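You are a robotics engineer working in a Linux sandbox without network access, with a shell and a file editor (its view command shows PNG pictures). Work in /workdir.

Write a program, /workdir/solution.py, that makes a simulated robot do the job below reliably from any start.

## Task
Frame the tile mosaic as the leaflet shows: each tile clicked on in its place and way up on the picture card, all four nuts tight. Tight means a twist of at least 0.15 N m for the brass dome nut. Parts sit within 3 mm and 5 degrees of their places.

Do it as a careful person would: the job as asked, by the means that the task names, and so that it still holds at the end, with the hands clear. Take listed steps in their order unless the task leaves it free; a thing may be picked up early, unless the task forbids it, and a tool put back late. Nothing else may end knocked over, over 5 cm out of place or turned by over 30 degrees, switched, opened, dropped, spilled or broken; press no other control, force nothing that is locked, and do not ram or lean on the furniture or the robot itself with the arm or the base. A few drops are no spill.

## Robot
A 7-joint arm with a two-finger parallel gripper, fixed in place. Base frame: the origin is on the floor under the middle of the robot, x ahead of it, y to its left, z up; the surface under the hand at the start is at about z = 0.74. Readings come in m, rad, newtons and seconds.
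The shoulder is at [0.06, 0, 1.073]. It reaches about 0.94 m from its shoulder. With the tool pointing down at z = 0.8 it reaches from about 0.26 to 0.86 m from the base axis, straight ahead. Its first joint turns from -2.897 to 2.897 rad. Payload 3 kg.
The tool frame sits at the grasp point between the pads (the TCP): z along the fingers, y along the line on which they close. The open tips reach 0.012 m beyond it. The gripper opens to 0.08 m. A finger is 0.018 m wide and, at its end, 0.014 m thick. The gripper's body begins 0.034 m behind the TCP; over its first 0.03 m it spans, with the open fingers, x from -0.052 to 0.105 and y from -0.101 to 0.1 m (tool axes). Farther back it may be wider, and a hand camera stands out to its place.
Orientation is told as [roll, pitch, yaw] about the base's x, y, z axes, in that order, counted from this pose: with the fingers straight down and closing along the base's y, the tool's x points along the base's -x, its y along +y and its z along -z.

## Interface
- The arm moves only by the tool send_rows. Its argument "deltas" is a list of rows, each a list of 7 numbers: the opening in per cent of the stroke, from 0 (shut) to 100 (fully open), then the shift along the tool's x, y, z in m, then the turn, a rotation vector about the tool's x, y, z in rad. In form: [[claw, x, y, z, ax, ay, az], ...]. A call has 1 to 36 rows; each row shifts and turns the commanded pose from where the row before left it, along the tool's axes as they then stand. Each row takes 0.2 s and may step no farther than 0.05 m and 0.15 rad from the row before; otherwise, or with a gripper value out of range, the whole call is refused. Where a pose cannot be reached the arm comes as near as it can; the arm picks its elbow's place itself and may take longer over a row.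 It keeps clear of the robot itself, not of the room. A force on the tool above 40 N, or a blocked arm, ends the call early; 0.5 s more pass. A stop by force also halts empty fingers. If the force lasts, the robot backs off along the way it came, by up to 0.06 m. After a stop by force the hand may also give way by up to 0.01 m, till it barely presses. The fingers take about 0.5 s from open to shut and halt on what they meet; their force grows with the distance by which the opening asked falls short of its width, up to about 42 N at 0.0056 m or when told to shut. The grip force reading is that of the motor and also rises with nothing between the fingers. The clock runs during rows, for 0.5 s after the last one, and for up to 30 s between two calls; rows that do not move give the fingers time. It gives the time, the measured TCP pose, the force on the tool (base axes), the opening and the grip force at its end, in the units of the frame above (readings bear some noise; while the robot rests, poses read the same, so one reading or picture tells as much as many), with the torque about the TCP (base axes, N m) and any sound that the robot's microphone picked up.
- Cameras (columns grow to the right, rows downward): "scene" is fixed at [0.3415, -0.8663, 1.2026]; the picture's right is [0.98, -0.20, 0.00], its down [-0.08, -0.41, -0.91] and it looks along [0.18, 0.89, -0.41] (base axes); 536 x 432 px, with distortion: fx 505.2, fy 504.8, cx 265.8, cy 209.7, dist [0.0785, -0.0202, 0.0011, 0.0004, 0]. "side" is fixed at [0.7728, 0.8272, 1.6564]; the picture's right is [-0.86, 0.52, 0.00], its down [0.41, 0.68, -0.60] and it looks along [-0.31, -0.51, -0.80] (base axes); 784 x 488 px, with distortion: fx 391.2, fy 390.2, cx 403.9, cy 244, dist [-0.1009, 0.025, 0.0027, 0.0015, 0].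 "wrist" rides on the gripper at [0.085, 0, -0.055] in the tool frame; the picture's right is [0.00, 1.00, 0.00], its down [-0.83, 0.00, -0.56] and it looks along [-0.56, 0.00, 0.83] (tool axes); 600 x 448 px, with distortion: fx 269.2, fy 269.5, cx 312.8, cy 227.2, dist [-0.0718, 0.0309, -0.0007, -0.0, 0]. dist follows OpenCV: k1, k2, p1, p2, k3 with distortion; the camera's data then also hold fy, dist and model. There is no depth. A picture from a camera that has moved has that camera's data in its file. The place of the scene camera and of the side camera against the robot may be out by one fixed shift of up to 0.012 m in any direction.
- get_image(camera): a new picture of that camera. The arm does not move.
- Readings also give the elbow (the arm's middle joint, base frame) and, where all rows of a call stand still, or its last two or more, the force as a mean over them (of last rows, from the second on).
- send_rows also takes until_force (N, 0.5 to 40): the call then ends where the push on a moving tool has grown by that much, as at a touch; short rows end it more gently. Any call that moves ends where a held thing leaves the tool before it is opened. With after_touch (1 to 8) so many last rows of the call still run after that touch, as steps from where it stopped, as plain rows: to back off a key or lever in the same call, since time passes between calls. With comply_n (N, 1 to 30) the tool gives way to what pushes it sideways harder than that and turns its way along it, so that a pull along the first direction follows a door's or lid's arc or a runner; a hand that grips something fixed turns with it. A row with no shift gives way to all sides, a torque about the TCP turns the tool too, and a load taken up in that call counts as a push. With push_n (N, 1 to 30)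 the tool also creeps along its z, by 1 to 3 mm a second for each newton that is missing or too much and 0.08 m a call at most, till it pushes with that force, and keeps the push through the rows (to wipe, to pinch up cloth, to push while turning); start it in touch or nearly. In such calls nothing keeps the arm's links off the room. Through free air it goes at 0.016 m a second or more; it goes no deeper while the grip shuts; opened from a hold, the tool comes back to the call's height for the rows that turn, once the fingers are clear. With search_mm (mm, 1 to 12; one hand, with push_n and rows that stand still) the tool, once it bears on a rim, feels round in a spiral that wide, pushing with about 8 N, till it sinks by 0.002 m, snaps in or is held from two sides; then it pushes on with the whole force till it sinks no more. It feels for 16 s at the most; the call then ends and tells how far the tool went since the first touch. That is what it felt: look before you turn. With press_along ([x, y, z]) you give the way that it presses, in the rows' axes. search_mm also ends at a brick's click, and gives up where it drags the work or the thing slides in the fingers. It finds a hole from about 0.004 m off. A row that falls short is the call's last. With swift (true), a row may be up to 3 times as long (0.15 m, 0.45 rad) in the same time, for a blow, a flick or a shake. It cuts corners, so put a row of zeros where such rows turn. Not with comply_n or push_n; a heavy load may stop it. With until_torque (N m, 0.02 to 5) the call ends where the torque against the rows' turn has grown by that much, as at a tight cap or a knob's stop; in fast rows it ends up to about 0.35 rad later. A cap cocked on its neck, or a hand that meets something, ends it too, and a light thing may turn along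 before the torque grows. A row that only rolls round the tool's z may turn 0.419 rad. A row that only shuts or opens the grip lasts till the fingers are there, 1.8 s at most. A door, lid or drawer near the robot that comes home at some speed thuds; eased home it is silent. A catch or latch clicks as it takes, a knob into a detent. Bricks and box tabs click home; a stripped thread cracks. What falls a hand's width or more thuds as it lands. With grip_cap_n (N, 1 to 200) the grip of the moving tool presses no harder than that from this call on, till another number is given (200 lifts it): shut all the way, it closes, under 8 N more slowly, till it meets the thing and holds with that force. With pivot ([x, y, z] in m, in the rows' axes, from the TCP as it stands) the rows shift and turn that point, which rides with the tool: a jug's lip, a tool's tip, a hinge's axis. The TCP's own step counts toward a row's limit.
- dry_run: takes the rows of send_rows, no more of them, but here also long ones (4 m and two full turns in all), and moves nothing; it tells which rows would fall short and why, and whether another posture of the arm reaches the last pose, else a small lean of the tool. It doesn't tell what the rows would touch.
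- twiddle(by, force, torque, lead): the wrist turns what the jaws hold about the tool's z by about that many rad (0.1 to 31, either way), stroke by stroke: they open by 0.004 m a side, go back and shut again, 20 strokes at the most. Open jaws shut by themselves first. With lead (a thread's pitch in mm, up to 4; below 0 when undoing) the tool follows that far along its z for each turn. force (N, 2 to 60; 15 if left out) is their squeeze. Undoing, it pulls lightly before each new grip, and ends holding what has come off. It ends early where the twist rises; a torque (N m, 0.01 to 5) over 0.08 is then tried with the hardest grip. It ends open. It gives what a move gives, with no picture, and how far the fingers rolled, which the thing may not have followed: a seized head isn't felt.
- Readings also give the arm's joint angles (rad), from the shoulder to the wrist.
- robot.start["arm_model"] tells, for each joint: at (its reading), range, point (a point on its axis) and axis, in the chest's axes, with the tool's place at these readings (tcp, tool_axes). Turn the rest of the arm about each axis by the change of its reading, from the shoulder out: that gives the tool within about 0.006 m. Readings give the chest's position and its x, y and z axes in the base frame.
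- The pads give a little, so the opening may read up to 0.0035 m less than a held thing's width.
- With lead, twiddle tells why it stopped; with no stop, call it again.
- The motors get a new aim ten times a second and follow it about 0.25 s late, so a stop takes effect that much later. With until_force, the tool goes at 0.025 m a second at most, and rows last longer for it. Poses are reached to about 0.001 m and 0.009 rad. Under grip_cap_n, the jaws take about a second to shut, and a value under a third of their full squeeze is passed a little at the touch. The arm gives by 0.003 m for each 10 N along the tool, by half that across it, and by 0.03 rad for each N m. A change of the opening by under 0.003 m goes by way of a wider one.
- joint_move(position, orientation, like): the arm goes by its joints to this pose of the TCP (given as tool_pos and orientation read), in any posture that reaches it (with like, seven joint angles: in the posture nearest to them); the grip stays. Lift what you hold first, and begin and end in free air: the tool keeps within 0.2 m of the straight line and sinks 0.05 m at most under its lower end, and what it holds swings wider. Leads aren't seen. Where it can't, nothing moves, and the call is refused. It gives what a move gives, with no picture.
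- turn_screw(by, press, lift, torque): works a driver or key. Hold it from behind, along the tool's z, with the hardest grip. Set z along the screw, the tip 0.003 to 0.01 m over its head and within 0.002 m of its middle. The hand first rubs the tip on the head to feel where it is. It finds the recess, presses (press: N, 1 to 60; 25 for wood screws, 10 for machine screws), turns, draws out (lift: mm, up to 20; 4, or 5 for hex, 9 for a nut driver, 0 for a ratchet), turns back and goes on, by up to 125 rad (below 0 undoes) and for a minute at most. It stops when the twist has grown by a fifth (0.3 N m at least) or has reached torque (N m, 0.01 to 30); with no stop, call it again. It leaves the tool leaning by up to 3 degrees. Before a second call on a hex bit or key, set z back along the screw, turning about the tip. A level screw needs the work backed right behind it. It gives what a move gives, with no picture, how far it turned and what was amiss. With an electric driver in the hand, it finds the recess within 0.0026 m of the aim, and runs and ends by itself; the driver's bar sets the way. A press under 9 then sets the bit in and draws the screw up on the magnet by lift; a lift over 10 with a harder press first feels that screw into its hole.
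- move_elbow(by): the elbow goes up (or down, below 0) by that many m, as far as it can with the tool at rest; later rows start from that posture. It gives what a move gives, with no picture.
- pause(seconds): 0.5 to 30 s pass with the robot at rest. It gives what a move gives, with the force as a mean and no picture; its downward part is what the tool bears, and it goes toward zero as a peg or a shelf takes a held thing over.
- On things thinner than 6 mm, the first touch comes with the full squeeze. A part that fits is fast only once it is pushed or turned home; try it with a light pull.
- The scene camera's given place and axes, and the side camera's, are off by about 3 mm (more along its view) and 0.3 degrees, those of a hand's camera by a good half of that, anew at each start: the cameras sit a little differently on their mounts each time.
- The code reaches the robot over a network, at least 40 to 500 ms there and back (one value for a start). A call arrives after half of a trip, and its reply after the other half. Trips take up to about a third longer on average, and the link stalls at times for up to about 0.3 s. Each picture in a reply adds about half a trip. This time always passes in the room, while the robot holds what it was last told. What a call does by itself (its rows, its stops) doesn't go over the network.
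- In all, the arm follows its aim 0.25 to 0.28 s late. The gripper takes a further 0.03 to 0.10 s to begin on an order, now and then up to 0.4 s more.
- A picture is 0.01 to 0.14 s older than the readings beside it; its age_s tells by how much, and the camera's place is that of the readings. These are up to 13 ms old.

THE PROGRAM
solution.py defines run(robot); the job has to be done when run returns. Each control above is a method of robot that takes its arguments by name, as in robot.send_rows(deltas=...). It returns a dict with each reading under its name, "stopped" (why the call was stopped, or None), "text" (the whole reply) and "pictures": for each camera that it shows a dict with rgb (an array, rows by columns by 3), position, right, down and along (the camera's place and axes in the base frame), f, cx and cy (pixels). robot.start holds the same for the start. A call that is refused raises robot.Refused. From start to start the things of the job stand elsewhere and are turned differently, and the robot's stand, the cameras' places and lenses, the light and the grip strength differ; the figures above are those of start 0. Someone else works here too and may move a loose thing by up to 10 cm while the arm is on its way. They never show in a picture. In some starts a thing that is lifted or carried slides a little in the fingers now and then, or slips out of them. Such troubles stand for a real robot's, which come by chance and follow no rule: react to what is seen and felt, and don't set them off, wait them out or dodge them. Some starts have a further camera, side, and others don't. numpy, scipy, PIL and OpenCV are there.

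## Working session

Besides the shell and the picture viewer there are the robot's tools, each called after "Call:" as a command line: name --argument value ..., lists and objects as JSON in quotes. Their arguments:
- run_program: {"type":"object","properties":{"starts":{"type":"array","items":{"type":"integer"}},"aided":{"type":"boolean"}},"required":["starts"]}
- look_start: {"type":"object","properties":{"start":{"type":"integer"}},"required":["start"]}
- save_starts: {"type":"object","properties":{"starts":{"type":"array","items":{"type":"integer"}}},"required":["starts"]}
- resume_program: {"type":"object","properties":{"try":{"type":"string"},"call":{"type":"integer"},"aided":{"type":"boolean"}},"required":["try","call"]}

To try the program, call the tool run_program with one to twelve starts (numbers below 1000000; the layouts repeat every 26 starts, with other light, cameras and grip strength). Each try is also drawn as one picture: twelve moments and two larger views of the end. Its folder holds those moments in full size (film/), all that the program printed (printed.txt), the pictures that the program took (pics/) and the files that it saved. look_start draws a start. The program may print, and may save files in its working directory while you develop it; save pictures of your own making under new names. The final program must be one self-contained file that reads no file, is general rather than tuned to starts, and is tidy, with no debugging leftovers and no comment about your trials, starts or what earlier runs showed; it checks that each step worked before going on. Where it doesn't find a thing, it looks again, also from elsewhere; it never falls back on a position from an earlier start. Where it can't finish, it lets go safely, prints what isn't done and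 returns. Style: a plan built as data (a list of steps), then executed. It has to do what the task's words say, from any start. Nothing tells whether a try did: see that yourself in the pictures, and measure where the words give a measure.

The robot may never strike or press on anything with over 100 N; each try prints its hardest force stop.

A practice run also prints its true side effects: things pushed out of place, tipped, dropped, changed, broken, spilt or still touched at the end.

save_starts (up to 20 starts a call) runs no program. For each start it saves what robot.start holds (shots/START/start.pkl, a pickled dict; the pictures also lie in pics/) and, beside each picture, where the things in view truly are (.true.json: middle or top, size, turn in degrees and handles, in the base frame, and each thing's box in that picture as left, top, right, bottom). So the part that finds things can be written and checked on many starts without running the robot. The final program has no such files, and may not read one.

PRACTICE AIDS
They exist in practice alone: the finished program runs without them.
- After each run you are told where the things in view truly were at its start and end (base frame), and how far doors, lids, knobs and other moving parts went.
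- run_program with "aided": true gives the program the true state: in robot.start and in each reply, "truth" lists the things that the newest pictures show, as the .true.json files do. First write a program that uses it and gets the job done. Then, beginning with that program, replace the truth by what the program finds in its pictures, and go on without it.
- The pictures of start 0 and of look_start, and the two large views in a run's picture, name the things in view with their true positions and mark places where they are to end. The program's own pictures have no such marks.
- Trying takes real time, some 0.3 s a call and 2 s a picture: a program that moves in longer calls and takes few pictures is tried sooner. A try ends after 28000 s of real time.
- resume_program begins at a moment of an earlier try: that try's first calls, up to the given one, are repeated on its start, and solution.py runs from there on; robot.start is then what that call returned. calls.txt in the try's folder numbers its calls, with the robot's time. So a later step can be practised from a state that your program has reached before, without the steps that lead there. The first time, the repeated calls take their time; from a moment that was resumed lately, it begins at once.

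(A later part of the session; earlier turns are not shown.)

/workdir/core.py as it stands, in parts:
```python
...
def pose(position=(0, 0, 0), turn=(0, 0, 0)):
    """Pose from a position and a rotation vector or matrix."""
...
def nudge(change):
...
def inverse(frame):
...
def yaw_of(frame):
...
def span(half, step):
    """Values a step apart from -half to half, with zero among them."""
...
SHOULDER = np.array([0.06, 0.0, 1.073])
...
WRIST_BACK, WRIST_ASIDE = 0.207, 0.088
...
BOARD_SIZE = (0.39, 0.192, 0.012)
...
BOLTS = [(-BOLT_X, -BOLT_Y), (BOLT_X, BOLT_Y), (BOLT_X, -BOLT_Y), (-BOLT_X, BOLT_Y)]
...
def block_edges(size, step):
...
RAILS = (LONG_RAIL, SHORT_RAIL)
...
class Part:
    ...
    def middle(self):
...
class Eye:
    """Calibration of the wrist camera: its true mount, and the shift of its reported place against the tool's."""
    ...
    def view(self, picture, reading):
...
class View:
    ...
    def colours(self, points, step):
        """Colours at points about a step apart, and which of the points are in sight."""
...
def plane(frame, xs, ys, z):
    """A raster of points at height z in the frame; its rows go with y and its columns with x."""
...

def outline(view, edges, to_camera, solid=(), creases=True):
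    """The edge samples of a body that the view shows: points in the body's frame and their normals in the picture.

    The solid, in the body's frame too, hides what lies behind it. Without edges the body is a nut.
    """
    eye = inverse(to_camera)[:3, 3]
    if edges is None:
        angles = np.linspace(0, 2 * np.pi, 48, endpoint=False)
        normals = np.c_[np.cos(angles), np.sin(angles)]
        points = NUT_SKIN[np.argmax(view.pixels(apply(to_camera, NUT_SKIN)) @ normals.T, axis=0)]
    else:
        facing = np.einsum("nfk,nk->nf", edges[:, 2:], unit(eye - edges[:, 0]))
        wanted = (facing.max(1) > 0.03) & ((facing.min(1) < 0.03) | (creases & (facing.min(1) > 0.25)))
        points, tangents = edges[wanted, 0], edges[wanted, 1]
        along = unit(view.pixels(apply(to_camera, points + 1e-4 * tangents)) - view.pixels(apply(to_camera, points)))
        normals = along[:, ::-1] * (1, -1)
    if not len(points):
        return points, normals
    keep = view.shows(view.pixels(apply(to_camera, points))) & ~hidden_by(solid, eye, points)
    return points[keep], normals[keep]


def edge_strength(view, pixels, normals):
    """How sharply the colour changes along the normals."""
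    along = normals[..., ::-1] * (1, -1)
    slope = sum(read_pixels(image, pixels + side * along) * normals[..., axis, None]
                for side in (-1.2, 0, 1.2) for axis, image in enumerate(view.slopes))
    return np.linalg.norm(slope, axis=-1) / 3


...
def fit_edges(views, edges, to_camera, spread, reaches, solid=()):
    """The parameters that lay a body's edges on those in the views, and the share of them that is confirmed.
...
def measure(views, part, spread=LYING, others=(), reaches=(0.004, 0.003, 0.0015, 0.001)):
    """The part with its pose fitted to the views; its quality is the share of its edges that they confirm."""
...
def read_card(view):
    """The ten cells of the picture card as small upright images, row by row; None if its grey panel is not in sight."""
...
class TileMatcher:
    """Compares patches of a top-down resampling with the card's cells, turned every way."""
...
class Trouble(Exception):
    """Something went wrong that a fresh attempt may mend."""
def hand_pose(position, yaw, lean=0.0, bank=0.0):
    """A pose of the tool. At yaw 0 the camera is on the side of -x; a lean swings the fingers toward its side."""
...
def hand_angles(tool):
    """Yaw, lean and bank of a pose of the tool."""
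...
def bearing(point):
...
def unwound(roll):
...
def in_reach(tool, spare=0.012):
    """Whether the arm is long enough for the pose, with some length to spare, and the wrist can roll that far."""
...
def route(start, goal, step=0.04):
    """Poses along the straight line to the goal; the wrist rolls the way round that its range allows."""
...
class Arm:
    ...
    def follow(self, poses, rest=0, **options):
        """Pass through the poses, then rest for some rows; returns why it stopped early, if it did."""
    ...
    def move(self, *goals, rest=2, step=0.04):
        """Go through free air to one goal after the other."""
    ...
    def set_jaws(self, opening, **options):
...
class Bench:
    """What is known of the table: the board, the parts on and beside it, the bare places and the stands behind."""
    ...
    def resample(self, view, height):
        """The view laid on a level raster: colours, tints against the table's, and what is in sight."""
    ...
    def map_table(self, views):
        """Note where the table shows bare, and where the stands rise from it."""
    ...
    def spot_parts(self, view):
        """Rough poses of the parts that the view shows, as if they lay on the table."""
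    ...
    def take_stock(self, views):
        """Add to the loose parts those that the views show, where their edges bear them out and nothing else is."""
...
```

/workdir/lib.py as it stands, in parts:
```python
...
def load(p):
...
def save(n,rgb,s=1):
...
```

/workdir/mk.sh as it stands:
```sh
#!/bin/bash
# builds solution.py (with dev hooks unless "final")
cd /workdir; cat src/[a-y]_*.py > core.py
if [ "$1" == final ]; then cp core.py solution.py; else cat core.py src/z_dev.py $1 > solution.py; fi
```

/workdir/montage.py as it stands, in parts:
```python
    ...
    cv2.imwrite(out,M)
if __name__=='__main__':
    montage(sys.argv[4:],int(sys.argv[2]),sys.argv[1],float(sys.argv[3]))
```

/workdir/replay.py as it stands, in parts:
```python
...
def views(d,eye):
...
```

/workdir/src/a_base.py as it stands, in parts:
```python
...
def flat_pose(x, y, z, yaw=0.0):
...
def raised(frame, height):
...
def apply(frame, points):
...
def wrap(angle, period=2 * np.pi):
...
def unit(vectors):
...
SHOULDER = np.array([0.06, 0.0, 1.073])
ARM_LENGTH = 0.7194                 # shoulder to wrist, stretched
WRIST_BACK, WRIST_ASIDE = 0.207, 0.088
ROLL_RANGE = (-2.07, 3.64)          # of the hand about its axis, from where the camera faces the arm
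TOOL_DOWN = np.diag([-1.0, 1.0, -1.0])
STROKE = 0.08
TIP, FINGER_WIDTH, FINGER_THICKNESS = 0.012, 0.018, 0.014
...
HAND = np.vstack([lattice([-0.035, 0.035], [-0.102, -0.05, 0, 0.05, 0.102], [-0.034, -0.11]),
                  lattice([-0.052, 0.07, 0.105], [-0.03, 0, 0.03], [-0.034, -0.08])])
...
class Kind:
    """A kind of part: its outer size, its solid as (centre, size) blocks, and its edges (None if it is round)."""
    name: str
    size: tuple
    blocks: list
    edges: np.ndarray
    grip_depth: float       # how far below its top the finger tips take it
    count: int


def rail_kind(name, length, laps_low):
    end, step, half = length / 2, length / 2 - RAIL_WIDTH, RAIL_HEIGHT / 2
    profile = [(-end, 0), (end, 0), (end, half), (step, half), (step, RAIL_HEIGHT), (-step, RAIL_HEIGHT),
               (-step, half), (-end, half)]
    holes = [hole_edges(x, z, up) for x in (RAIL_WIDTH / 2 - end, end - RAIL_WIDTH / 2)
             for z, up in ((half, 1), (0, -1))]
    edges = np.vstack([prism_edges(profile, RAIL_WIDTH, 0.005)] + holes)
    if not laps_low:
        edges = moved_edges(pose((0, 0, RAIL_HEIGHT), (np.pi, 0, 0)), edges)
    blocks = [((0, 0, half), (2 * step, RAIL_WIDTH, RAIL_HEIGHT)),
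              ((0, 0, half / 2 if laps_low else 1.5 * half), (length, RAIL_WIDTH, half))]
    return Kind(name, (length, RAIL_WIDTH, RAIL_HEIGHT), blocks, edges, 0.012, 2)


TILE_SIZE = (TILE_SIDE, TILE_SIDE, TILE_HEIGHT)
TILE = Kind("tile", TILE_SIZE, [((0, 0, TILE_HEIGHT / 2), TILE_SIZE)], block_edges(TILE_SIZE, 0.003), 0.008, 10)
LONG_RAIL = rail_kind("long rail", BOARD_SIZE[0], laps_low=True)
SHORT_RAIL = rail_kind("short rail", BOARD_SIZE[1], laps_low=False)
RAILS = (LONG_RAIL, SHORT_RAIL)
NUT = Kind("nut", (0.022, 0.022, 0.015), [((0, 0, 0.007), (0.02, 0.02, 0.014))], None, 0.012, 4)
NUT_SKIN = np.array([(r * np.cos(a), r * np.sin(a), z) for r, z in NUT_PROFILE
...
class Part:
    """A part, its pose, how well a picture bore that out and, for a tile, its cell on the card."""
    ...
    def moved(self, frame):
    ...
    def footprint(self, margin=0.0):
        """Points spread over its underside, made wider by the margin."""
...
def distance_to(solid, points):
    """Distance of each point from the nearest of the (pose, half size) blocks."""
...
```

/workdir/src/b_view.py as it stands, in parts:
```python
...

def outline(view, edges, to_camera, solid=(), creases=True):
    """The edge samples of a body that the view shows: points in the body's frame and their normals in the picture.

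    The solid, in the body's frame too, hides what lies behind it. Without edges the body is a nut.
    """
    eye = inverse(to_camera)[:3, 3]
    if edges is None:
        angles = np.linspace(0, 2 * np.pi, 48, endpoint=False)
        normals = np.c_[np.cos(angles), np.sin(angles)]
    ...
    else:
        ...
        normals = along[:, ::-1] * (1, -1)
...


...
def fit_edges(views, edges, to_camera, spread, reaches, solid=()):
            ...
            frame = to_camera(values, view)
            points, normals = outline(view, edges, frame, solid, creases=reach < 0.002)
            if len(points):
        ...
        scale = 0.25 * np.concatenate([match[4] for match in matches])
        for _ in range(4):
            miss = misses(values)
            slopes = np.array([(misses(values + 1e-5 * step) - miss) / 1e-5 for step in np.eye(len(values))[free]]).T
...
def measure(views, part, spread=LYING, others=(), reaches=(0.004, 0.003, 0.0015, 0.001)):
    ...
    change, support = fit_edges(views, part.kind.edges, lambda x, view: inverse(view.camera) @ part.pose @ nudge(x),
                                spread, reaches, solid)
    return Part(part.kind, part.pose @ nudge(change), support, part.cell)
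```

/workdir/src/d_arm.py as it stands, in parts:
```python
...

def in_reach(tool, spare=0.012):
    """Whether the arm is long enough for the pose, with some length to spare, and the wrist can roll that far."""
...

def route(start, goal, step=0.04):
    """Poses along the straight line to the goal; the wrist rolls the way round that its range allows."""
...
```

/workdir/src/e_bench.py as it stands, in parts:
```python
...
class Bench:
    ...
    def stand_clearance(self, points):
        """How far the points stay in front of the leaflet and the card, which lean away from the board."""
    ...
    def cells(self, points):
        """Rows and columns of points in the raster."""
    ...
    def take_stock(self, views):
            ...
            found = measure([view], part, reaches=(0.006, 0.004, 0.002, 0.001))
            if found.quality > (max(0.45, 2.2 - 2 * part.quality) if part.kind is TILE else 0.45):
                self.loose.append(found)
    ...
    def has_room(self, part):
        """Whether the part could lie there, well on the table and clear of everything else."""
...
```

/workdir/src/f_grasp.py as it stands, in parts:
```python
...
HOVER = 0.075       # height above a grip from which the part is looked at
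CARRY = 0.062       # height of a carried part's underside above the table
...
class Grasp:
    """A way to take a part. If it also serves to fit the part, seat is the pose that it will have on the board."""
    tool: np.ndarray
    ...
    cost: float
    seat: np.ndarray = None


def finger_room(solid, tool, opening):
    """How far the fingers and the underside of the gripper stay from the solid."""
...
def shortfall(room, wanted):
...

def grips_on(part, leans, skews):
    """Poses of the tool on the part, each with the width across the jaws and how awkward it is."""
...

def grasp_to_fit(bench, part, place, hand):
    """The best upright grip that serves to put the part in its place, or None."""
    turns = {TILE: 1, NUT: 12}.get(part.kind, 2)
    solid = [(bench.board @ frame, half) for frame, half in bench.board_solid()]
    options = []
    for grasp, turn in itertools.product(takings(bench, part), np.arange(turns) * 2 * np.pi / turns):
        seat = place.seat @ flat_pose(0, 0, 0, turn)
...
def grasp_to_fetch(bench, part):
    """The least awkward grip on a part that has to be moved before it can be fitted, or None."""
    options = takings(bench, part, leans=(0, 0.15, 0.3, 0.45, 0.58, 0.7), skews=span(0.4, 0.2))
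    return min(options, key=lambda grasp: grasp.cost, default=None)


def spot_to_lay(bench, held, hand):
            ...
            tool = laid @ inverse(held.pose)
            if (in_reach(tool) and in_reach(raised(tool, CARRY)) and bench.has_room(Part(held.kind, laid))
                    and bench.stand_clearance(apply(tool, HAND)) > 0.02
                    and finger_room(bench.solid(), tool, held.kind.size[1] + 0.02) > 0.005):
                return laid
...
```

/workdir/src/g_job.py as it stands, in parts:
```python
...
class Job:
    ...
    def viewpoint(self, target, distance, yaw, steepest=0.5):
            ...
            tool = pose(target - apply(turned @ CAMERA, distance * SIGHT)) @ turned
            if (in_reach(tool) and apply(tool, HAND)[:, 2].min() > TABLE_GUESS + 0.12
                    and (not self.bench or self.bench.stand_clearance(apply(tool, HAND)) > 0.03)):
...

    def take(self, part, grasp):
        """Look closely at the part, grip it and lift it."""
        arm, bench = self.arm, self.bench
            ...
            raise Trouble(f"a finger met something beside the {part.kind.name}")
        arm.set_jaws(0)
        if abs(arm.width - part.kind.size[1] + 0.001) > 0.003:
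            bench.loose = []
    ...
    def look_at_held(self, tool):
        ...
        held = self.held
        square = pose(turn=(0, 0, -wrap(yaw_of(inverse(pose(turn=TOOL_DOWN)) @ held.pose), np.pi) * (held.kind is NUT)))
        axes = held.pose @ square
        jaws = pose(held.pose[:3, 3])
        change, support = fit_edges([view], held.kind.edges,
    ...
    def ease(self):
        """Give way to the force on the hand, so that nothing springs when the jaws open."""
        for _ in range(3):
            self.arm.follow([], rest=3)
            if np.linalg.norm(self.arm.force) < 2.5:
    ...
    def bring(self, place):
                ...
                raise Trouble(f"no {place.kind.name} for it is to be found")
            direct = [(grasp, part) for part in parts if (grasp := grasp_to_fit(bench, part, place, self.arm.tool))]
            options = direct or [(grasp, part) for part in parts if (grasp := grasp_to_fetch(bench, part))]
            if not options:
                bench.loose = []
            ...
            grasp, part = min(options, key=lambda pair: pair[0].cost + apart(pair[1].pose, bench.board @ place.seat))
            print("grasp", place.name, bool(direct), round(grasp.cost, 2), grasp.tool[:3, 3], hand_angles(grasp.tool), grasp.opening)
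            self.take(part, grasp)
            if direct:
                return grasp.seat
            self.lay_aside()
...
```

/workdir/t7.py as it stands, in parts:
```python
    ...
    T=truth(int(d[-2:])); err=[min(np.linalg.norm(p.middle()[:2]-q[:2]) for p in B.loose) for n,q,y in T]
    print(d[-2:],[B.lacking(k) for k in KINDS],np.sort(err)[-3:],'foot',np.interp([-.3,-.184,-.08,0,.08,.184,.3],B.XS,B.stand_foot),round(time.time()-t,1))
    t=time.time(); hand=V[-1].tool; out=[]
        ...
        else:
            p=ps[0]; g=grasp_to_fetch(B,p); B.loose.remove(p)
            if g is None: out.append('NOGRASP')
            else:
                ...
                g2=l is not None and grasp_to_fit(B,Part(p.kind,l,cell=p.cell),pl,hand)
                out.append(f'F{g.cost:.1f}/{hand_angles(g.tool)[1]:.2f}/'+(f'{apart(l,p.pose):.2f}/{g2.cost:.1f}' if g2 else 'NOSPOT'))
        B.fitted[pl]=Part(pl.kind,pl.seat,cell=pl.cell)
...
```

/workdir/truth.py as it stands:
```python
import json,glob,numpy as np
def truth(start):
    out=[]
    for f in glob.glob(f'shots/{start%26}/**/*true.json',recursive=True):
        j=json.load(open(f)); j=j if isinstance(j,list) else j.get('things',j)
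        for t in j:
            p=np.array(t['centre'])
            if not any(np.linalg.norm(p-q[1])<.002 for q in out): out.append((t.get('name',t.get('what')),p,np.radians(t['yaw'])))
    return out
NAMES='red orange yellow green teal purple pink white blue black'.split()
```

```bash
cd /workdir && cat > t8.py <<'EOF'
from core import *
import lib,glob,pickle,time,replay,json,sys
np.set_printoptions(precision=3,suppress=True,linewidth=200)
cal=pickle.load(open('cal.pkl','rb')); ims=[]
for s in (41,46,35,49):
    d=f'runs/010_start{s}'; b,m=cal[d]
    eye=Eye(); eye.mount=m; V=list(replay.views(d,eye).values())
    rgb,_=V[-6].colours(plane(b,span(.3,.001),span(.2,.001)[::-1],.008),.001); r2,s2=V[-4].colours(plane(b,span(.3,.001),span(.2,.001)[::-1],.008),.001)
    ims.append(np.where(s2[...,None],r2,rgb))
for s in (29,30,33,35,37,41,46,49):
    d=f'runs/010_start{s}'; b,m=cal[d]
    eye=Eye(); eye.mount=m; V=list(replay.views(d,eye).values())
    B=Bench(b); B.matcher=TileMatcher(read_card(V[-1])); B.map_table(V[-7:]); B.take_stock(V[-7:-4])
    print(s,[(p.kind.name[0],np.r_[(inverse(b)@p.pose)[:2,3],yaw_of(inverse(b)@p.pose)]) for p in B.loose if p.kind in RAILS])
lib.save('v/a.png',np.vstack([np.hstack(ims[:2]),np.hstack(ims[2:])]).astype(np.uint8))
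EOF
python t8.py | sed 's/array//g'
```

```text
29 [('l', ([ 0.009, -0.16 ,  0.037])), ('s', ([0.238, 0.017, 1.58 ])), ('s', ([-0.281,  0.027,  1.287]))]
30 [('l', ([ 0.012, -0.146,  0.042])), ('l', ([-0.058, -0.203, -0.004])), ('s', ([0.318, 0.111, 0.035])), ('s', ([-0.3  , -0.033,  1.734]))]
33 [('l', ([-0.027, -0.154,  0.009])), ('l', ([-0.025, -0.21 ,  0.024])), ('s', ([-0.399,  0.145,  3.009])), ('s', ([0.244, 0.039, 1.64 ]))]
35 [('l', ([ 0.044, -0.135,  0.018])), ('l', ([ 0.043, -0.219,  3.077])), ('s', ([ 0.505, -0.012,  3.084])), ('s', ([-0.254, -0.08 ,  1.291]))]
37 [('l', ([ 0.016, -0.145,  3.066])), ('l', ([-0.041, -0.209,  0.03 ])), ('s', ([-0.304,  0.078,  0.069])), ('s', ([ 0.235, -0.006,  1.582]))]
41 [('l', ([ 0.034, -0.137,  0.036])), ('l', ([-0.016, -0.213,  0.071])), ('s', ([ 0.232, -0.005,  1.652])), ('s', ([-0.237,  0.008,  1.465]))]
46 [('l', ([-0.056, -0.13 ,  0.014])), ('l', ([-0.056, -0.193,  0.061])), ('s', ([ 0.282, -0.017,  1.536])), ('s', ([-0.236,  0.022,  1.639]))]
49 [('l', ([ 0.101, -0.132,  0.013])), ('l', ([-0.104, -0.23 ,  0.029])), ('s', ([0.263, 0.053, 1.99 ])), ('s', ([-0.361,  0.029,  1.246]))]
```

View /workdir/v/a.png

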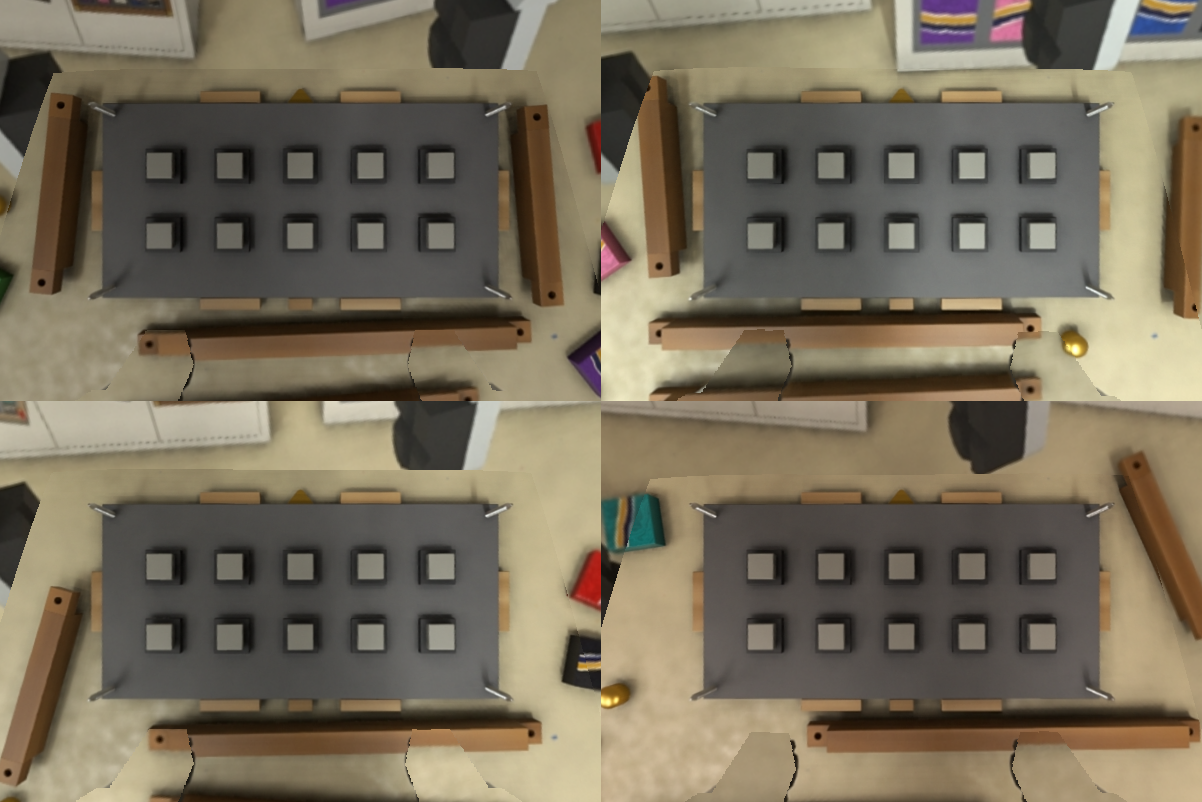

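```bash
cd /workdir && cat > t8.py <<'EOF'
from core import *
import lib,glob,pickle,time,replay,json,sys
np.set_printoptions(precision=4,suppress=True,linewidth=200)
cal=pickle.load(open('cal.pkl','rb')); ims=[]
for s in (41,46):
    d=f'runs/010_start{s}'; b,m=cal[d]
    eye=Eye(); eye.mount=m; V=list(replay.views(d,eye).values())
    E=block_edges((.06,.01,.008),.003); E=E[E[:,0,2]>.0079]
    for x,y in ((.07,-.102),(-.07,-.102),(.07,.102)):
        c,sup=fit_edges(V[-4:-1],E,lambda p,view: inverse(view.camera)@b@pose((x,y,0))@nudge(p),(.003,.003,.004,0,0,0),(.003,.002,.001),[(pose((-x,-y,.006)),np.array(BOARD_SIZE)/2)]); print(c[:3],sup)
for s in (29,31):
    d=f'runs/010_start{s}'; b,m=cal[d]
    eye=Eye(); eye.mount=m; V=list(replay.views(d,eye).values())
    B=Bench(b); B.matcher=TileMatcher(read_card(V[-1])); B.map_table(V[-7:])
    for v in V[-7:-4]:
        print(s,[(p.kind.name[0],round(p.quality,2),(inverse(b)@p.pose)[:2,3],round(measure([v],p,reaches=(0.006, 0.004, 0.002, 0.001)).quality,2)) for p in B.spot_parts(v) if p.kind in RAILS])
    rgb,tn,seen=B.resample(V[-6],.012); br=np.exp(-(((tn[..., 0] - 0.29) / 0.19) ** 2 + ((tn[..., 1] - 0.25) / 0.3) ** 2) ** 2)*(tn[...,2]<-.12)
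    ims.append(np.vstack([rgb[160:60:-1,220:500],br[160:60:-1,220:500,None]*np.ones(3)*255]))
lib.save('v/a.png',np.hstack(ims).astype(np.uint8),2)
EOF
python t8.py | sed 's/array//g'
```

```text
[-0.0007 -0.0015  0.002 ] 0.7321428571428571
[ 0.0011 -0.0009  0.003 ] 0.8058252427184466
[-0.0007  0.0004  0.0033] 0.967391304347826
[-0.0003 -0.0016  0.0022] 0.5982142857142857
[ 0.0014 -0.001   0.0039] 0.8148148148148148
[-0.0002  0.0015  0.0014] 0.9891304347826086
29 [('s', np.float32(0.93), ([-0.279,  0.029]), np.float64(0.93))]
29 [('l', np.float32(0.79), ([ 0.0249, -0.218 ]), np.float64(0.37)), ('l', np.float32(0.93), ([ 0.009, -0.158]), np.float64(0.57)), ('s', np.float32(0.76), ([-0.2795,  0.0352]), np.float64(0.46))]
29 [('s', np.float32(0.96), ([0.238, 0.02 ]), np.float64(0.92))]
31 [('s', np.float32(0.97), ([-0.2409,  0.0357]), np.float64(0.94))]
31 [('l', np.float32(0.81), ([-0.0299, -0.2201]), np.float64(0.39)), ('l', np.float32(0.95), ([ 0.036, -0.158]), np.float64(0.56)), ('s', np.float32(0.81), ([0.242 , 0.0285]), np.float64(0.6)), ('s', np.float32(0.97), ([-0.2432,  0.0377]), np.float64(0.95))]
31 [('s', np.float32(0.94), ([0.247 , 0.0279]), np.float64(0.95))]
```

View /workdir/v/a.png

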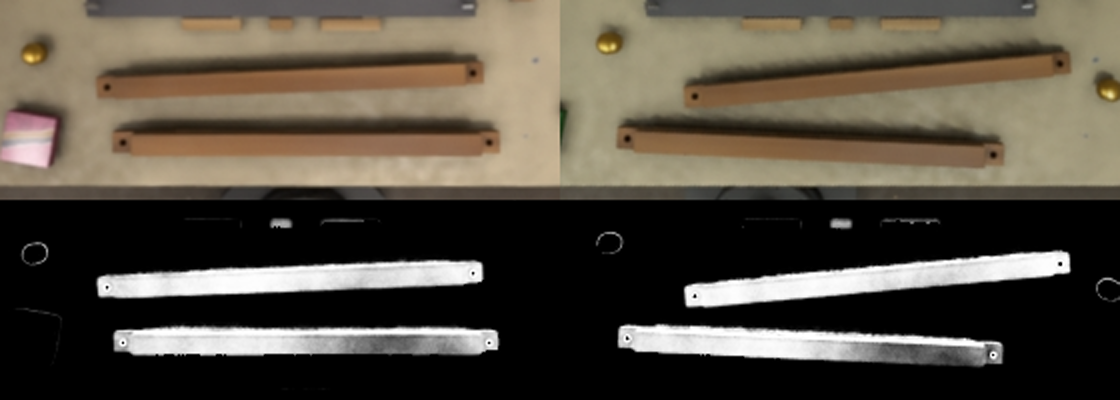

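```bash
cd /workdir && cat > t9.py <<'EOF'
import sys,importlib,pickle,replay,numpy as np
from truth import *
np.set_printoptions(precision=2,suppress=True,linewidth=200)
src=open('core.py').read()
old="wanted = (facing.max(1) > 0.03) & ((facing.min(1) < 0.03) | (creases & (facing.min(1) > 0.25)))"
cal=pickle.load(open('cal.pkl','rb'))
import core as C
data=[]
for d,(b,m) in cal.items():
    eye=C.Eye(); eye.mount=m; V=list(replay.views(d,eye).values())
    B=C.Bench(b); B.matcher=C.TileMatcher(C.read_card(V[-1])); B.map_table(V[-7:]); T=truth(int(d[-2:]))
    for v in V[-7:-4]:
        for p in B.spot_parts(v):
            for n,q,y in T:
                if p.kind.name.split()[0] in n and np.linalg.norm(q-p.middle())<.012: data.append((v,p,q))
for name,new in (('old',old),('always',old.replace('creases & ','')),('all',"wanted = facing.max(1) > 0.03")):
    ns={'__name__':'core'}; exec(src[src.index('def outline'):src.index('def edge_strength')].replace(old,new),C.__dict__)
    for k in C.KINDS:
        r=[]
        for v,p,q in data:
            if p.kind is k:
                f=C.measure([v],p,reaches=(0.006,0.004,0.002,0.001)); r.append((np.linalg.norm((p.middle()-q)[:2])*1e3,np.linalg.norm((f.middle()-q)[:2])*1e3,f.quality))
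        r=np.array(r); print(name,k.name,len(r),'spot',np.percentile(r[:,0],[50,100]),'fit',np.percentile(r[:,1],[50,90,100]),'q',np.percentile(r[:,2],[0,10,50]))
EOF
python t9.py
```

```text
old long rail 24 spot [1.89 6.17] fit [0.76 3.12 3.72] q [0.37 0.47 0.63]
old short rail 35 spot [2.56 8.96] fit [ 0.76  1.37 11.02] q [0.42 0.79 0.93]
old tile 162 spot [ 1.65 11.71] fit [0.83 1.62 7.08] q [0.42 0.74 0.92]
old nut 84 spot [1.59 7.31] fit [1.22 2.33 7.94] q [0.57 0.74 0.94]
always long rail 24 spot [1.89 6.17] fit [0.76 3.08 7.22] q [0.38 0.47 0.63]
always short rail 35 spot [2.56 8.96] fit [ 0.76  1.32 11.46] q [0.43 0.81 0.93]
always tile 162 spot [ 1.65 11.71] fit [ 0.82  1.64 12.15] q [0.46 0.73 0.91]
always nut 84 spot [1.59 7.31] fit [1.22 2.33 7.94] q [0.57 0.74 0.94]
all long rail 24 spot [1.89 6.17] fit [0.72 2.44 5.33] q [0.38 0.45 0.73]
all short rail 35 spot [2.56 8.96] fit [ 0.71  1.31 11.46] q [0.44 0.78 0.92]
all tile 162 spot [ 1.65 11.71] fit [ 0.81  1.47 12.15] q [0.43 0.75 0.89]
all nut 84 spot [1.59 7.31] fit [1.22 2.33 7.94] q [0.57 0.74 0.94]
```

```bash
cd /workdir && python - <<'EOF'
s=open('src/b_view.py').read()
s=s.replace("def outline(view, edges, to_camera, solid=(), creases=True):","def outline(view, edges, to_camera, solid=()):")
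s=s.replace("wanted = (facing.max(1) > 0.03) & ((facing.min(1) < 0.03) | (creases & (facing.min(1) > 0.25)))","wanted = facing.max(1) > 0.03")
s=s.replace(", solid, creases=reach < 0.002)",", solid)")
open('src/b_view.py','w').write(s)
s=open('src/a_base.py').read()
s=s.replace("grip_depth: float       # how far below its top the finger tips take it","grip_depths: tuple      # how far below its top the finger tips may take it, the best first")
s=s.replace("edges, 0.012, 2)","edges, (0.011, 0.007), 2)").replace("0.008, 10)","(0.008,), 10)").replace("None, 0.012, 4)","None, (0.012,), 4)")
open('src/a_base.py','w').write(s)
s=open('src/e_bench.py').read()
s=s.replace("if found.quality > (max(0.45, 2.2 - 2 * part.quality) if part.kind is TILE else 0.45):","if found.quality > max(0.3, {TILE: 2.2 - 2 * part.quality, NUT: 0.5}.get(part.kind, 1.1 - part.quality)):")
open('src/e_bench.py','w').write(s)
s=open('src/f_grasp.py').read()
a=s.index("def grips_on"); b=s.index("def grasp_to_fit")
s=s[:a]+'''def sides(kind):
    """The turns, from a part's own axes, at which it shows the jaws the same width."""
    count = {TILE: 4, NUT: 18}.get(kind, 2)
    return np.arange(count) * 2 * np.pi / count


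def by_tips(tips, yaw, lean):
    return hand_pose(tips, yaw, lean) @ pose((0, 0, -TIP))


def grips_on(part, leans, skews):
    """Poses of the tool on the part, each with the width across the jaws and how awkward it is."""
    kind = part.kind
    offsets = {TILE: span(0.014, 0.007), NUT: [0], SHORT_RAIL: span(0.04, 0.02), LONG_RAIL: span(0.08, 0.02)}[kind]
    for turn, offset, depth, lean, skew in itertools.product(sides(kind), offsets, kind.grip_depths, leans,
                                                             skews if kind is TILE else [0]):
        height = max(kind.size[2] - depth, 0.002 + FINGER_WIDTH / 2 * np.sin(lean))
        tips = apply(part.pose @ flat_pose(0, 0, 0, turn + skew), (offset, 0, height))
        width = kind.size[1] / np.cos(skew) + (FINGER_WIDTH + 2 * abs(offset)) * np.tan(abs(skew))
        cost = 2 * lean + 3 * abs(skew) + 2 * abs(offset) / kind.size[0] + 60 * (kind.grip_depths[0] - depth)
        yield by_tips(tips, yaw_of(part.pose) + turn + skew, lean), width, cost


def usable(bench, tool):
    """Whether the hand can come down to this pose from above, clear of the stands."""
    return in_reach(tool) and in_reach(raised(tool, HOVER)) and bench.stand_clearance(apply(tool, HAND)) > 0.003


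def takings(bench, solid, part, leans=(0,), skews=(0,)):
    """The ways to take the part for which there is reach and room beside the solid."""
    for tool, width, cost in grips_on(part, leans, skews):
        if usable(bench, tool):
            cost += shortfall(bench.stand_clearance(apply(tool, HAND)), 0.015)
            for slack, price in ((0.018, 0), (0.008, 0.25)):
                room = finger_room(solid, tool, width + slack) if width + slack <= STROKE else 0
                if room > 0.001:
                    yield Grasp(tool, width + slack, cost + price + shortfall(room, 0.006))
                if room > 0.006:
                    break


'''+s[b:]
s=s.replace('''    turns = {TILE: 1, NUT: 12}.get(part.kind, 2)
''','''    turns = [0] if part.kind is TILE else sides(part.kind)
''').replace("itertools.product(takings(bench, part), np.arange(turns) * 2 * np.pi / turns)","itertools.product(takings(bench, bench.solid(without=part), part), turns)")
s=s.replace('''    options = takings(bench, part, leans=(0, 0.15, 0.3, 0.45, 0.58, 0.7), skews=span(0.4, 0.2))
    return min(options, key=lambda grasp: grasp.cost, default=None)
''','''    options = takings(bench, bench.solid(without=part), part, (0, 0.15, 0.3, 0.45, 0.58, 0.7), span(0.4, 0.2))
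    return min(options, key=lambda grasp: grasp.cost, default=None)


def way_to_rake(bench, part):
    """How the fingers, set down behind a part that cannot be gripped, can draw it into the open; or None."""
    solid = bench.solid(without=part)
    opening = min(0.07, 0.4 * part.kind.size[0])
    for length, lean, turn, side in itertools.product((0.025, 0.05, 0.08), (0, -0.25, 0.25), sides(part.kind), (1, -1)):
        frame = part.pose @ flat_pose(0, 0, 0, turn)
        behind = part.kind.size[1] / 2 + FINGER_WIDTH / 2 + 0.005
        tool = by_tips(apply(frame, (0, -behind, 0.005)), yaw_of(frame) + side * np.pi / 2, lean)
        shifts = [pose(frame[:3, 1] * distance) for distance in np.linspace(0.005, length, 6)]
        swept = np.vstack([part.moved(raised(shift, 0.006)).footprint() for shift in shifts])
        if (usable(bench, tool) and usable(bench, shifts[-1] @ tool) and distance_to(solid, swept).min() > 0.004
                and bench.table[bench.cells(part.moved(shifts[-1]).footprint(0.01))].mean() > 0.9
                and all(finger_room(solid, shift @ tool, opening) > 0.002 for shift in [np.eye(4), *shifts])
                and any(grasp.cost < 0.5 for grasp in takings(bench, solid, part.moved(shifts[-1])))):
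            return Grasp(tool, opening, length, stroke=frame[:3, 1] * (length + 0.005))
    return None
''')
s=s.replace('''    """A way to take a part. If it also serves to fit the part, seat is the pose that it will have on the board."""''','''    """A way to set the fingers on a part, with the seat on the board that it suits or the stroke that rakes the part."""''').replace("    seat: np.ndarray = None\n","    seat: np.ndarray = None\n    stroke: np.ndarray = None\n")
s=s.replace('''            if (in_reach(tool) and in_reach(raised(tool, CARRY)) and bench.has_room(Part(held.kind, laid))
                    and bench.stand_clearance(apply(tool, HAND)) > 0.02
''','''            if (usable(bench, tool) and bench.has_room(Part(held.kind, laid))
''')
open('src/f_grasp.py','w').write(s)
s=open('src/g_job.py').read()
s=s.replace('''    def take(self, part, grasp):
        """Look closely at the part, grip it and lift it."""''','''    def reach_down(self, part, grasp):
        """Look closely at the part, for it may have been moved, and set the open fingers down as the grasp says."""''')
s=s.replace('''        arm.set_jaws(0)
        if abs(arm.width - part''','''
    def rake(self, part, grasp):
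        """Draw the part along the table with the sides of the fingers."""
        arm = self.arm
        self.reach_down(part, grasp)
        blocked = arm.follow(route(arm.tool, pose(grasp.stroke) @ arm.tool, 0.004), until_force=8)
        self.bench.loose = []
        arm.move(pose(-0.003 * unit(grasp.stroke)) @ arm.tool, raised(arm.tool, HOVER), step=0.02)
        if blocked:
            raise Trouble(f"the {part.kind.name} does not slide")

    def take(self, part, grasp):
        """Grip the part and lift it."""
        arm, bench = self.arm, self.bench
        self.reach_down(part, grasp)
        arm.set_jaws(0)
        if abs(arm.width - part''')
s=s.replace('''            direct = [(grasp, part) for part in parts if (grasp := grasp_to_fit(bench, part, place, self.arm.tool))]
            options = direct or [(grasp, part) for part in parts if (grasp := grasp_to_fetch(bench, part))]
''','''            options = ([(grasp, part) for part in parts if (grasp := grasp_to_fit(bench, part, place, self.arm.tool))]
                       or [(grasp, part) for part in parts if (grasp := grasp_to_fetch(bench, part))]
                       or [(grasp, part) for part in parts if (grasp := way_to_rake(bench, part))])
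''').replace("bool(direct), round","grasp.seat is not None, round").replace('''            self.take(part, grasp)
            if direct:
''','''            if grasp.stroke is not None:
                self.rake(part, grasp)
                continue
            self.take(part, grasp)
            if grasp.seat is not None:
''').replace("for _ in range(3):\n            if not any(place","for _ in range(4):\n            if not any(place")
s=s.replace('''        square = pose(turn=(0, 0, -wrap(yaw_of(inverse(pose(turn=TOOL_DOWN)) @ held.pose), np.pi) * (held.kind is NUT)))
        axes = held.pose @ square
''','')
open('src/g_job.py','w').write(s)
s=open('t7.py').read()
s=s.replace("p=ps[0]; g=grasp_to_fetch(B,p); B.loose.remove(p)","p=ps[0]; g=grasp_to_fetch(B,p); r=None if g else way_to_rake(B,p); B.loose.remove(p)").replace("out.append('NOGRASP')","out.append(f'RAKE{r.cost}/{hand_angles(r.tool)[1]:.2f}' if r else 'NOGRASP')").replace("if g2 else 'NOSPOT'","if g2 else f'NOSPOT{l is None}'")
s=s.replace(""",'foot',np.interp([-.3,-.184,-.08,0,.08,.184,.3],B.XS,B.stand_foot)""","")
open('t7.py','w').write(s)
EOF
./mk.sh; python t4.py | cut -c1-150 | head -4; python t7.py
```

```text
28 z 0.7391 tilt [0.4  0.32] mount [-0.01  0.    1.06] [ 1.36 -0.86  2.3 ] sh [-1.45  0.08 -0.04] 0.86 [0.15 0.16 0.27 0.83] 0.6
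29 z 0.7387 tilt [0.01 0.09] mount [ 1.88 -0.58 -3.6 ] [-3.33  3.23 -1.09] sh [-0.55 -1.69 -0.31] 0.63 [0.1  0.19 1.32 2.93] 0.6
30 z 0.7387 tilt [0.49 0.77] mount [-0.02 -1.17 -1.26] [ 1.74  4.35 -1.65] sh [ 0.78 -0.89 -0.03] 0.86 [0.06 0.15 0.18 0.54] 0.8
31 z 0.7399 tilt [-0.65  0.08] mount [-1.82  0.28  1.75] [-1.9   0.71  1.28] sh [ 1.19 -0.7  -0.13] 0.86 [0.09 0.16 0.29 0.5 ] 0.7
28 [0, 0, 0, 0] [0.001 0.001 0.002] 3.8
     0.1 0.1 0.1 0.1 0.1 0.1 0.1 0.1 0.9 0.6 0.8 0.6 0.8 0.9 0.0 0.0 0.0 0.3 1.9
29 [0, 0, 1, 0] [0.004 0.004 0.084] 3.6
     0.0 0.1 0.2 0.2 0.3 0.1 0.0 F2.0/0.70/0.16/0.2 MISSING 0.6 0.6 0.3 0.7 1.1 0.0 0.0 0.0 F0.3/0.15/0.09/0.0 1.3
30 [0, 0, 0, 0] [0.001 0.002 0.002] 4.2
     0.1 0.0 0.1 0.1 0.1 0.9 0.2 0.1 0.7 0.6 0.7 0.9 0.6 RAKE0.05/-0.25 0.0 0.0 0.0 0.0 2.1
31 [0, 0, 1, 0] [0.002 0.005 0.106] 3.5
     F0.6/0.30/0.17/0.0 0.1 F2.0/0.70/0.77/0.1 MISSING 0.0 0.0 0.1 0.0 0.7 0.1 0.3 0.7 0.9 1.1 0.0 0.0 0.0 0.0 2.7
33 [0, 0, 0, 0] [0.001 0.002 0.002] 3.8
     0.0 0.1 0.2 0.6 0.1 0.2 0.2 0.1 0.7 0.7 0.6 0.8 1.1 RAKE0.025/-0.25 0.0 0.0 0.0 F0.6/0.30/NOSPOTFalse 1.3
35 [0, 0, 0, 0] [0.002 0.002 0.002] 4.0
     0.1 0.6 0.1 0.1 0.0 0.1 0.1 0.2 0.8 F1.2/0.30/0.12/0.6 1.3 F0.9/0.30/NOSPOTFalse 0.7 0.8 0.0 0.0 0.0 F0.6/0.30/0.09/0.0 1.6
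37 [0, 0, 0, 0] [0.001 0.001 0.002] 4.5
     0.0 0.1 F1.6/0.30/0.17/0.0 0.2 F0.3/0.15/0.11/0.1 0.2 0.1 0.1 0.7 0.7 1.0 0.8 0.9 1.1 0.0 0.0 0.0 0.0 3.2
40 [0, 0, 0, 0] [0.001 0.001 0.001] 4.7
     0.1 0.2 0.1 0.1 F2.0/0.70/0.83/0.1 0.1 0.1 0.2 0.6 0.7 0.8 0.9 0.6 0.8 0.0 0.0 0.0 0.0 3.2
41 [0, 0, 0, 0] [0.002 0.002 0.002] 4.7
     0.1 F1.5/0.45/0.27/0.1 F0.9/0.45/0.10/0.2 0.1 F0.3/0.15/0.20/0.2 0.0 0.2 0.0 0.6 0.7 0.6 1.2 1.1 1.2 0.0 0.0 0.0 F0.9/0.45/0.13/0.0 2.3
44 [0, 0, 1, 0] [0.002 0.003 0.108] 3.8
     F1.4/0.70/0.26/0.0 MISSING 0.0 0.2 F1.2/0.30/0.13/0.1 0.1 0.1 0.0 0.1 0.9 0.6 0.8 0.6 1.0 0.0 0.0 0.0 0.3 2.3
46 [0, 0, 0, 0] [0.002 0.002 0.002] 4.5
     0.1 0.1 0.1 0.2 F1.7/0.70/0.17/0.1 0.0 0.2 0.1 0.7 0.6 1.0 1.4 0.7 1.3 0.0 0.0 0.0 0.0 2.5
49 [0, 0, 0, 0] [0.001 0.001 0.001] 4.8
     0.0 0.0 0.6 0.1 0.6 0.1 0.2 0.1 F0.3/0.15/0.10/0.6 NOGRASP 0.8 1.4 0.8 F0.7/0.15/0.17/0.8 0.0 0.0 0.0 0.0 2.6
```

```bash
cd /workdir && python - <<'EOF'
s=open('src/b_view.py').read()
s=s.replace("def outline(view, edges, to_camera, solid=()):","def outline(view, edges, to_camera, solid, creases):")
s=s.replace("wanted = facing.max(1) > 0.03","wanted = (facing.max(1) > 0.03) & ((facing.min(1) < 0.03) | (creases & (facing.min(1) > 0.25)))")
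s=s.replace("outline(view, edges, frame, solid)","outline(view, edges, frame, solid, creases=reach < 0.002)")
open('src/b_view.py','w').write(s)
EOF
./mk.sh; python t4.py >/dev/null; cat > t8.py <<'EOF'
from core import *
import lib,glob,pickle,time,replay,json,sys
np.set_printoptions(precision=3,suppress=True,linewidth=200)
cal=pickle.load(open('cal.pkl','rb')); ims=[]
for s in (33,35,49):
    d=f'runs/010_start{s}'; b,m=cal[d]
    eye=Eye(); eye.mount=m; V=list(replay.views(d,eye).values())
    B=Bench(b); B.matcher=TileMatcher(read_card(V[-1])); B.map_table(V[-7:]); B.take_stock(V[-7:-4])
    print(s,b[:2,3],np.hypot(*(apply(b,np.c_[BOLTS,[0]*4])-SHOULDER)[:,:2].T))
    print([(p.kind.name[0],p.cell,(inverse(b)@p.pose)[:2,3],round(np.hypot(*(p.pose[:2,3]-SHOULDER[:2])),3)) for p in B.loose if (p.kind is NUT and s==33) or (p.kind is LONG_RAIL and s==35) or (p.cell==8 and s==49)])
    if s==49: print(np.interp(np.arange(-.6,-.3,.05),B.XS,B.stand_foot))
EOF
python t8.py | sed 's/array//g;s/np.float64//g'
```

```text
33 [ 0.442 -0.371] [0.487 0.642 0.48  0.647]
[('n', None, ([-0.264, -0.096]), (0.515)), ('n', None, ([-0.363, -0.017]), (0.635)), ('n', None, ([ 0.274, -0.149]), (0.466)), ('n', None, ([ 0.106, -0.258]), (0.291))]
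35 [ 0.477 -0.265] [0.493 0.572 0.404 0.638]
[('l', None, ([ 0.044, -0.135]), (0.353)), ('l', None, ([ 0.043, -0.219]), (0.271))]
49 [0.625 0.2  ] [0.615 0.65  0.48  0.755]
[('t', np.int64(8), ([-0.463,  0.008]), (0.877))]
[0.4   0.4   0.324 0.206 0.202 0.198]
```

```bash
cd /workdir && cat > t8.py <<'EOF'
from core import *
import lib,glob,pickle,time,replay,json,sys
np.set_printoptions(precision=3,suppress=True,linewidth=200)
cal=pickle.load(open('cal.pkl','rb')); ims=[]
d=f'runs/010_start49'; b,m=cal[d]
eye=Eye(); eye.mount=m; V=list(replay.views(d,eye).values())
B=Bench(b); B.matcher=TileMatcher(read_card(V[-1])); B.map_table(V[-7:]); B.take_stock(V[-7:-4])
p=[p for p in B.loose if p.cell==8][0]; B.loose=[q for q in B.loose if q.kind is not TILE]
print(wrap(yaw_of(p.pose)-bearing(p.middle()),np.pi/2))
def st(tool):
    x, y, z = apply(inverse(tool), SHOULDER) + (0, 0, WRIST_BACK); return np.hypot(z, np.hypot(x, y) - WRIST_ASIDE),unwound(np.arctan2(y, x))
R=[]
for tool,w,c in grips_on(p,(0.45,0.58,0.7,.8),span(.4,.2)):
    s,r=st(tool); s2,_=st(raised(tool,HOVER))
    if max(s,s2)<.712 and r<3.6: R.append((c,s,s2,r,w,hand_angles(tool)[1],B.stand_clearance(apply(tool,HAND)),finger_room(B.solid(),tool,min(w+.008,.08))))
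print(np.array(sorted(R))[:8])
EOF
python t8.py
```

```text
0.20405131423896394
[[1.16  0.711 0.695 3.46  0.05  0.58  0.133 0.   ]
 [1.4   0.703 0.685 3.52  0.05  0.7   0.136 0.   ]
 [1.44  0.704 0.688 3.463 0.05  0.58  0.135 0.   ]
 [1.46  0.71  0.697 3.422 0.05  0.45  0.135 0.006]
 [1.6   0.7   0.679 3.595 0.05  0.8   0.135 0.   ]
 [1.68  0.697 0.678 3.525 0.05  0.7   0.138 0.   ]
 [1.68  0.71  0.691 3.516 0.05  0.7   0.133 0.001]
 [1.72  0.698 0.681 3.467 0.05  0.58  0.138 0.   ]]
```

```bash
cd /workdir && python - <<'EOF'
s=open('src/d_arm.py').read()
a=s.index("def in_reach"); b=s.index("def route")
s=s[:a]+'''def reach_left(tool):
    """How much of the arm's length the pose leaves to spare; below 0 also where the wrist cannot roll that far."""
    x, y, z = apply(inverse(tool), SHOULDER) + (0, 0, WRIST_BACK)
    stretch = np.hypot(z, np.hypot(x, y) - WRIST_ASIDE)
    roll = unwound(np.arctan2(y, x))
    if not ROLL_RANGE[0] + 0.15 < roll < ROLL_RANGE[1] - 0.15:
        return -1.0
    return min(ARM_LENGTH - stretch, stretch - ARM_FOLDED)


def in_reach(tool, spare=0.007):
    return reach_left(tool) > spare


'''+s[b:]
open('src/d_arm.py','w').write(s)
s=open('src/a_base.py').read()
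s=s.replace("ARM_LENGTH = 0.7194                 # shoulder to wrist, stretched","ARM_FOLDED, ARM_LENGTH = 0.17, 0.7194       # shoulder to wrist")
open('src/a_base.py','w').write(s)
s=open('src/f_grasp.py').read()
s=s.replace("cost += shortfall(bench.stand_clearance(apply(tool, HAND)), 0.015)","cost += shortfall(bench.stand_clearance(apply(tool, HAND)), 0.015) + shortfall(reach_left(tool), 0.014)")
open('src/f_grasp.py','w').write(s)
s=open('src/g_job.py').read()
s=s.replace("if (in_reach(tool) and apply(tool, HAND)","if (in_reach(tool, 0.02) and apply(tool, HAND)")
open('src/g_job.py','w').write(s)
EOF
./mk.sh; python t7.py | grep -c NO
```

```text
0
```

Call:
run_program --starts '[26]'

```text
start 26: the program ran to its end; ended at 1102 s after 393 calls; force stops 1, the hardest at 40 N; side effects: none; picture: runs/011_start26/film.png
truly, at the start (base frame, m): long frame rail middle [0.423, 0.177, 0.75], turned -90.0 degrees; short frame rail middle [0.634, 0.407, 0.75], turned -6.0 degrees; long frame rail middle [0.472, 0.103, 0.75], turned -88.0 degrees; short frame rail middle [0.676, -0.102, 0.75], turned -8.0 degrees; brass dome nut middle [0.394, 0.599, 0.747], turned -141.0 degrees; brass dome nut middle [0.412, 0.55, 0.747], turned 152.0 degrees; brass dome nut middle [0.424, -0.22, 0.747], turned 51.0 degrees; brass dome nut middle [0.522, -0.273, 0.747], turned -130.0 degrees; red poured tile middle [0.601, -0.4, 0.746], turned 86.0 degrees; orange poured tile middle [0.638, 0.499, 0.746], turned 60.0 degrees; yellow poured tile middle [0.629, -0.263, 0.746], turned -139.0 degrees; green poured tile middle [0.485, 0.423, 0.746], turned 4.0 degrees; teal poured tile middle [0.624, 0.662, 0.746], turned 58.0 degrees; purple poured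 tile middle [0.492, -0.154, 0.746], turned -62.0 degrees; pink poured tile middle [0.517, 0.626, 0.746], turned -124.0 degrees; white poured tile middle [0.432, -0.35, 0.746], turned -155.0 degrees
truly, at the end (base frame, m): long frame rail middle [0.535, 0.158, 0.773], turned -90.0 degrees; short frame rail middle [0.62, 0.341, 0.773], turned 0.0 degrees; long frame rail middle [0.705, 0.157, 0.766], turned -90.0 degrees; short frame rail middle [0.621, -0.027, 0.766], turned 0.0 degrees; brass dome nut middle [0.466, 0.329, 0.747], turned -156.0 degrees; brass dome nut middle [0.536, 0.341, 0.793], turned 98.0 degrees; brass dome nut middle [0.424, -0.22, 0.747], turned 51.0 degrees; brass dome nut middle [0.522, -0.273, 0.747], turned -130.0 degrees; red poured tile middle [0.653, 0.289, 0.773], turned -89.0 degrees; orange poured tile middle [0.653, 0.223, 0.771], turned -90.0 degrees; yellow poured tile middle [0.653, 0.157, 0.77], turned -90.0 degrees; green poured tile middle [0.653, 0.091, 0.769], turned -90.0 degrees; teal poured tile middle [0.653, 0.025, 0.768], turned -90.0 degrees; purple poured tile middle [0.587, 0.289, 0.776], turned -90.0 degrees; pink poured tile middle [0.587, 0.223, 0.774], turned -90.0 degrees; white poured tile middle [0.587, 0.157, 0.773], turned -90.0 degrees
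! click on tile 5 of the top row: a finger met something beside the tile
! screw on the bottom left nut: the nut does not sit right
! screw on the bottom left nut: the board does not show as it should
! screw on the bottom left nut: the board does not show as it should
! screw on the bottom left nut: the board does not show as it should
! Not done: screw on the bottom left nut; screw on the top right nut; screw on the bottom right nut; screw on the top left nut
```

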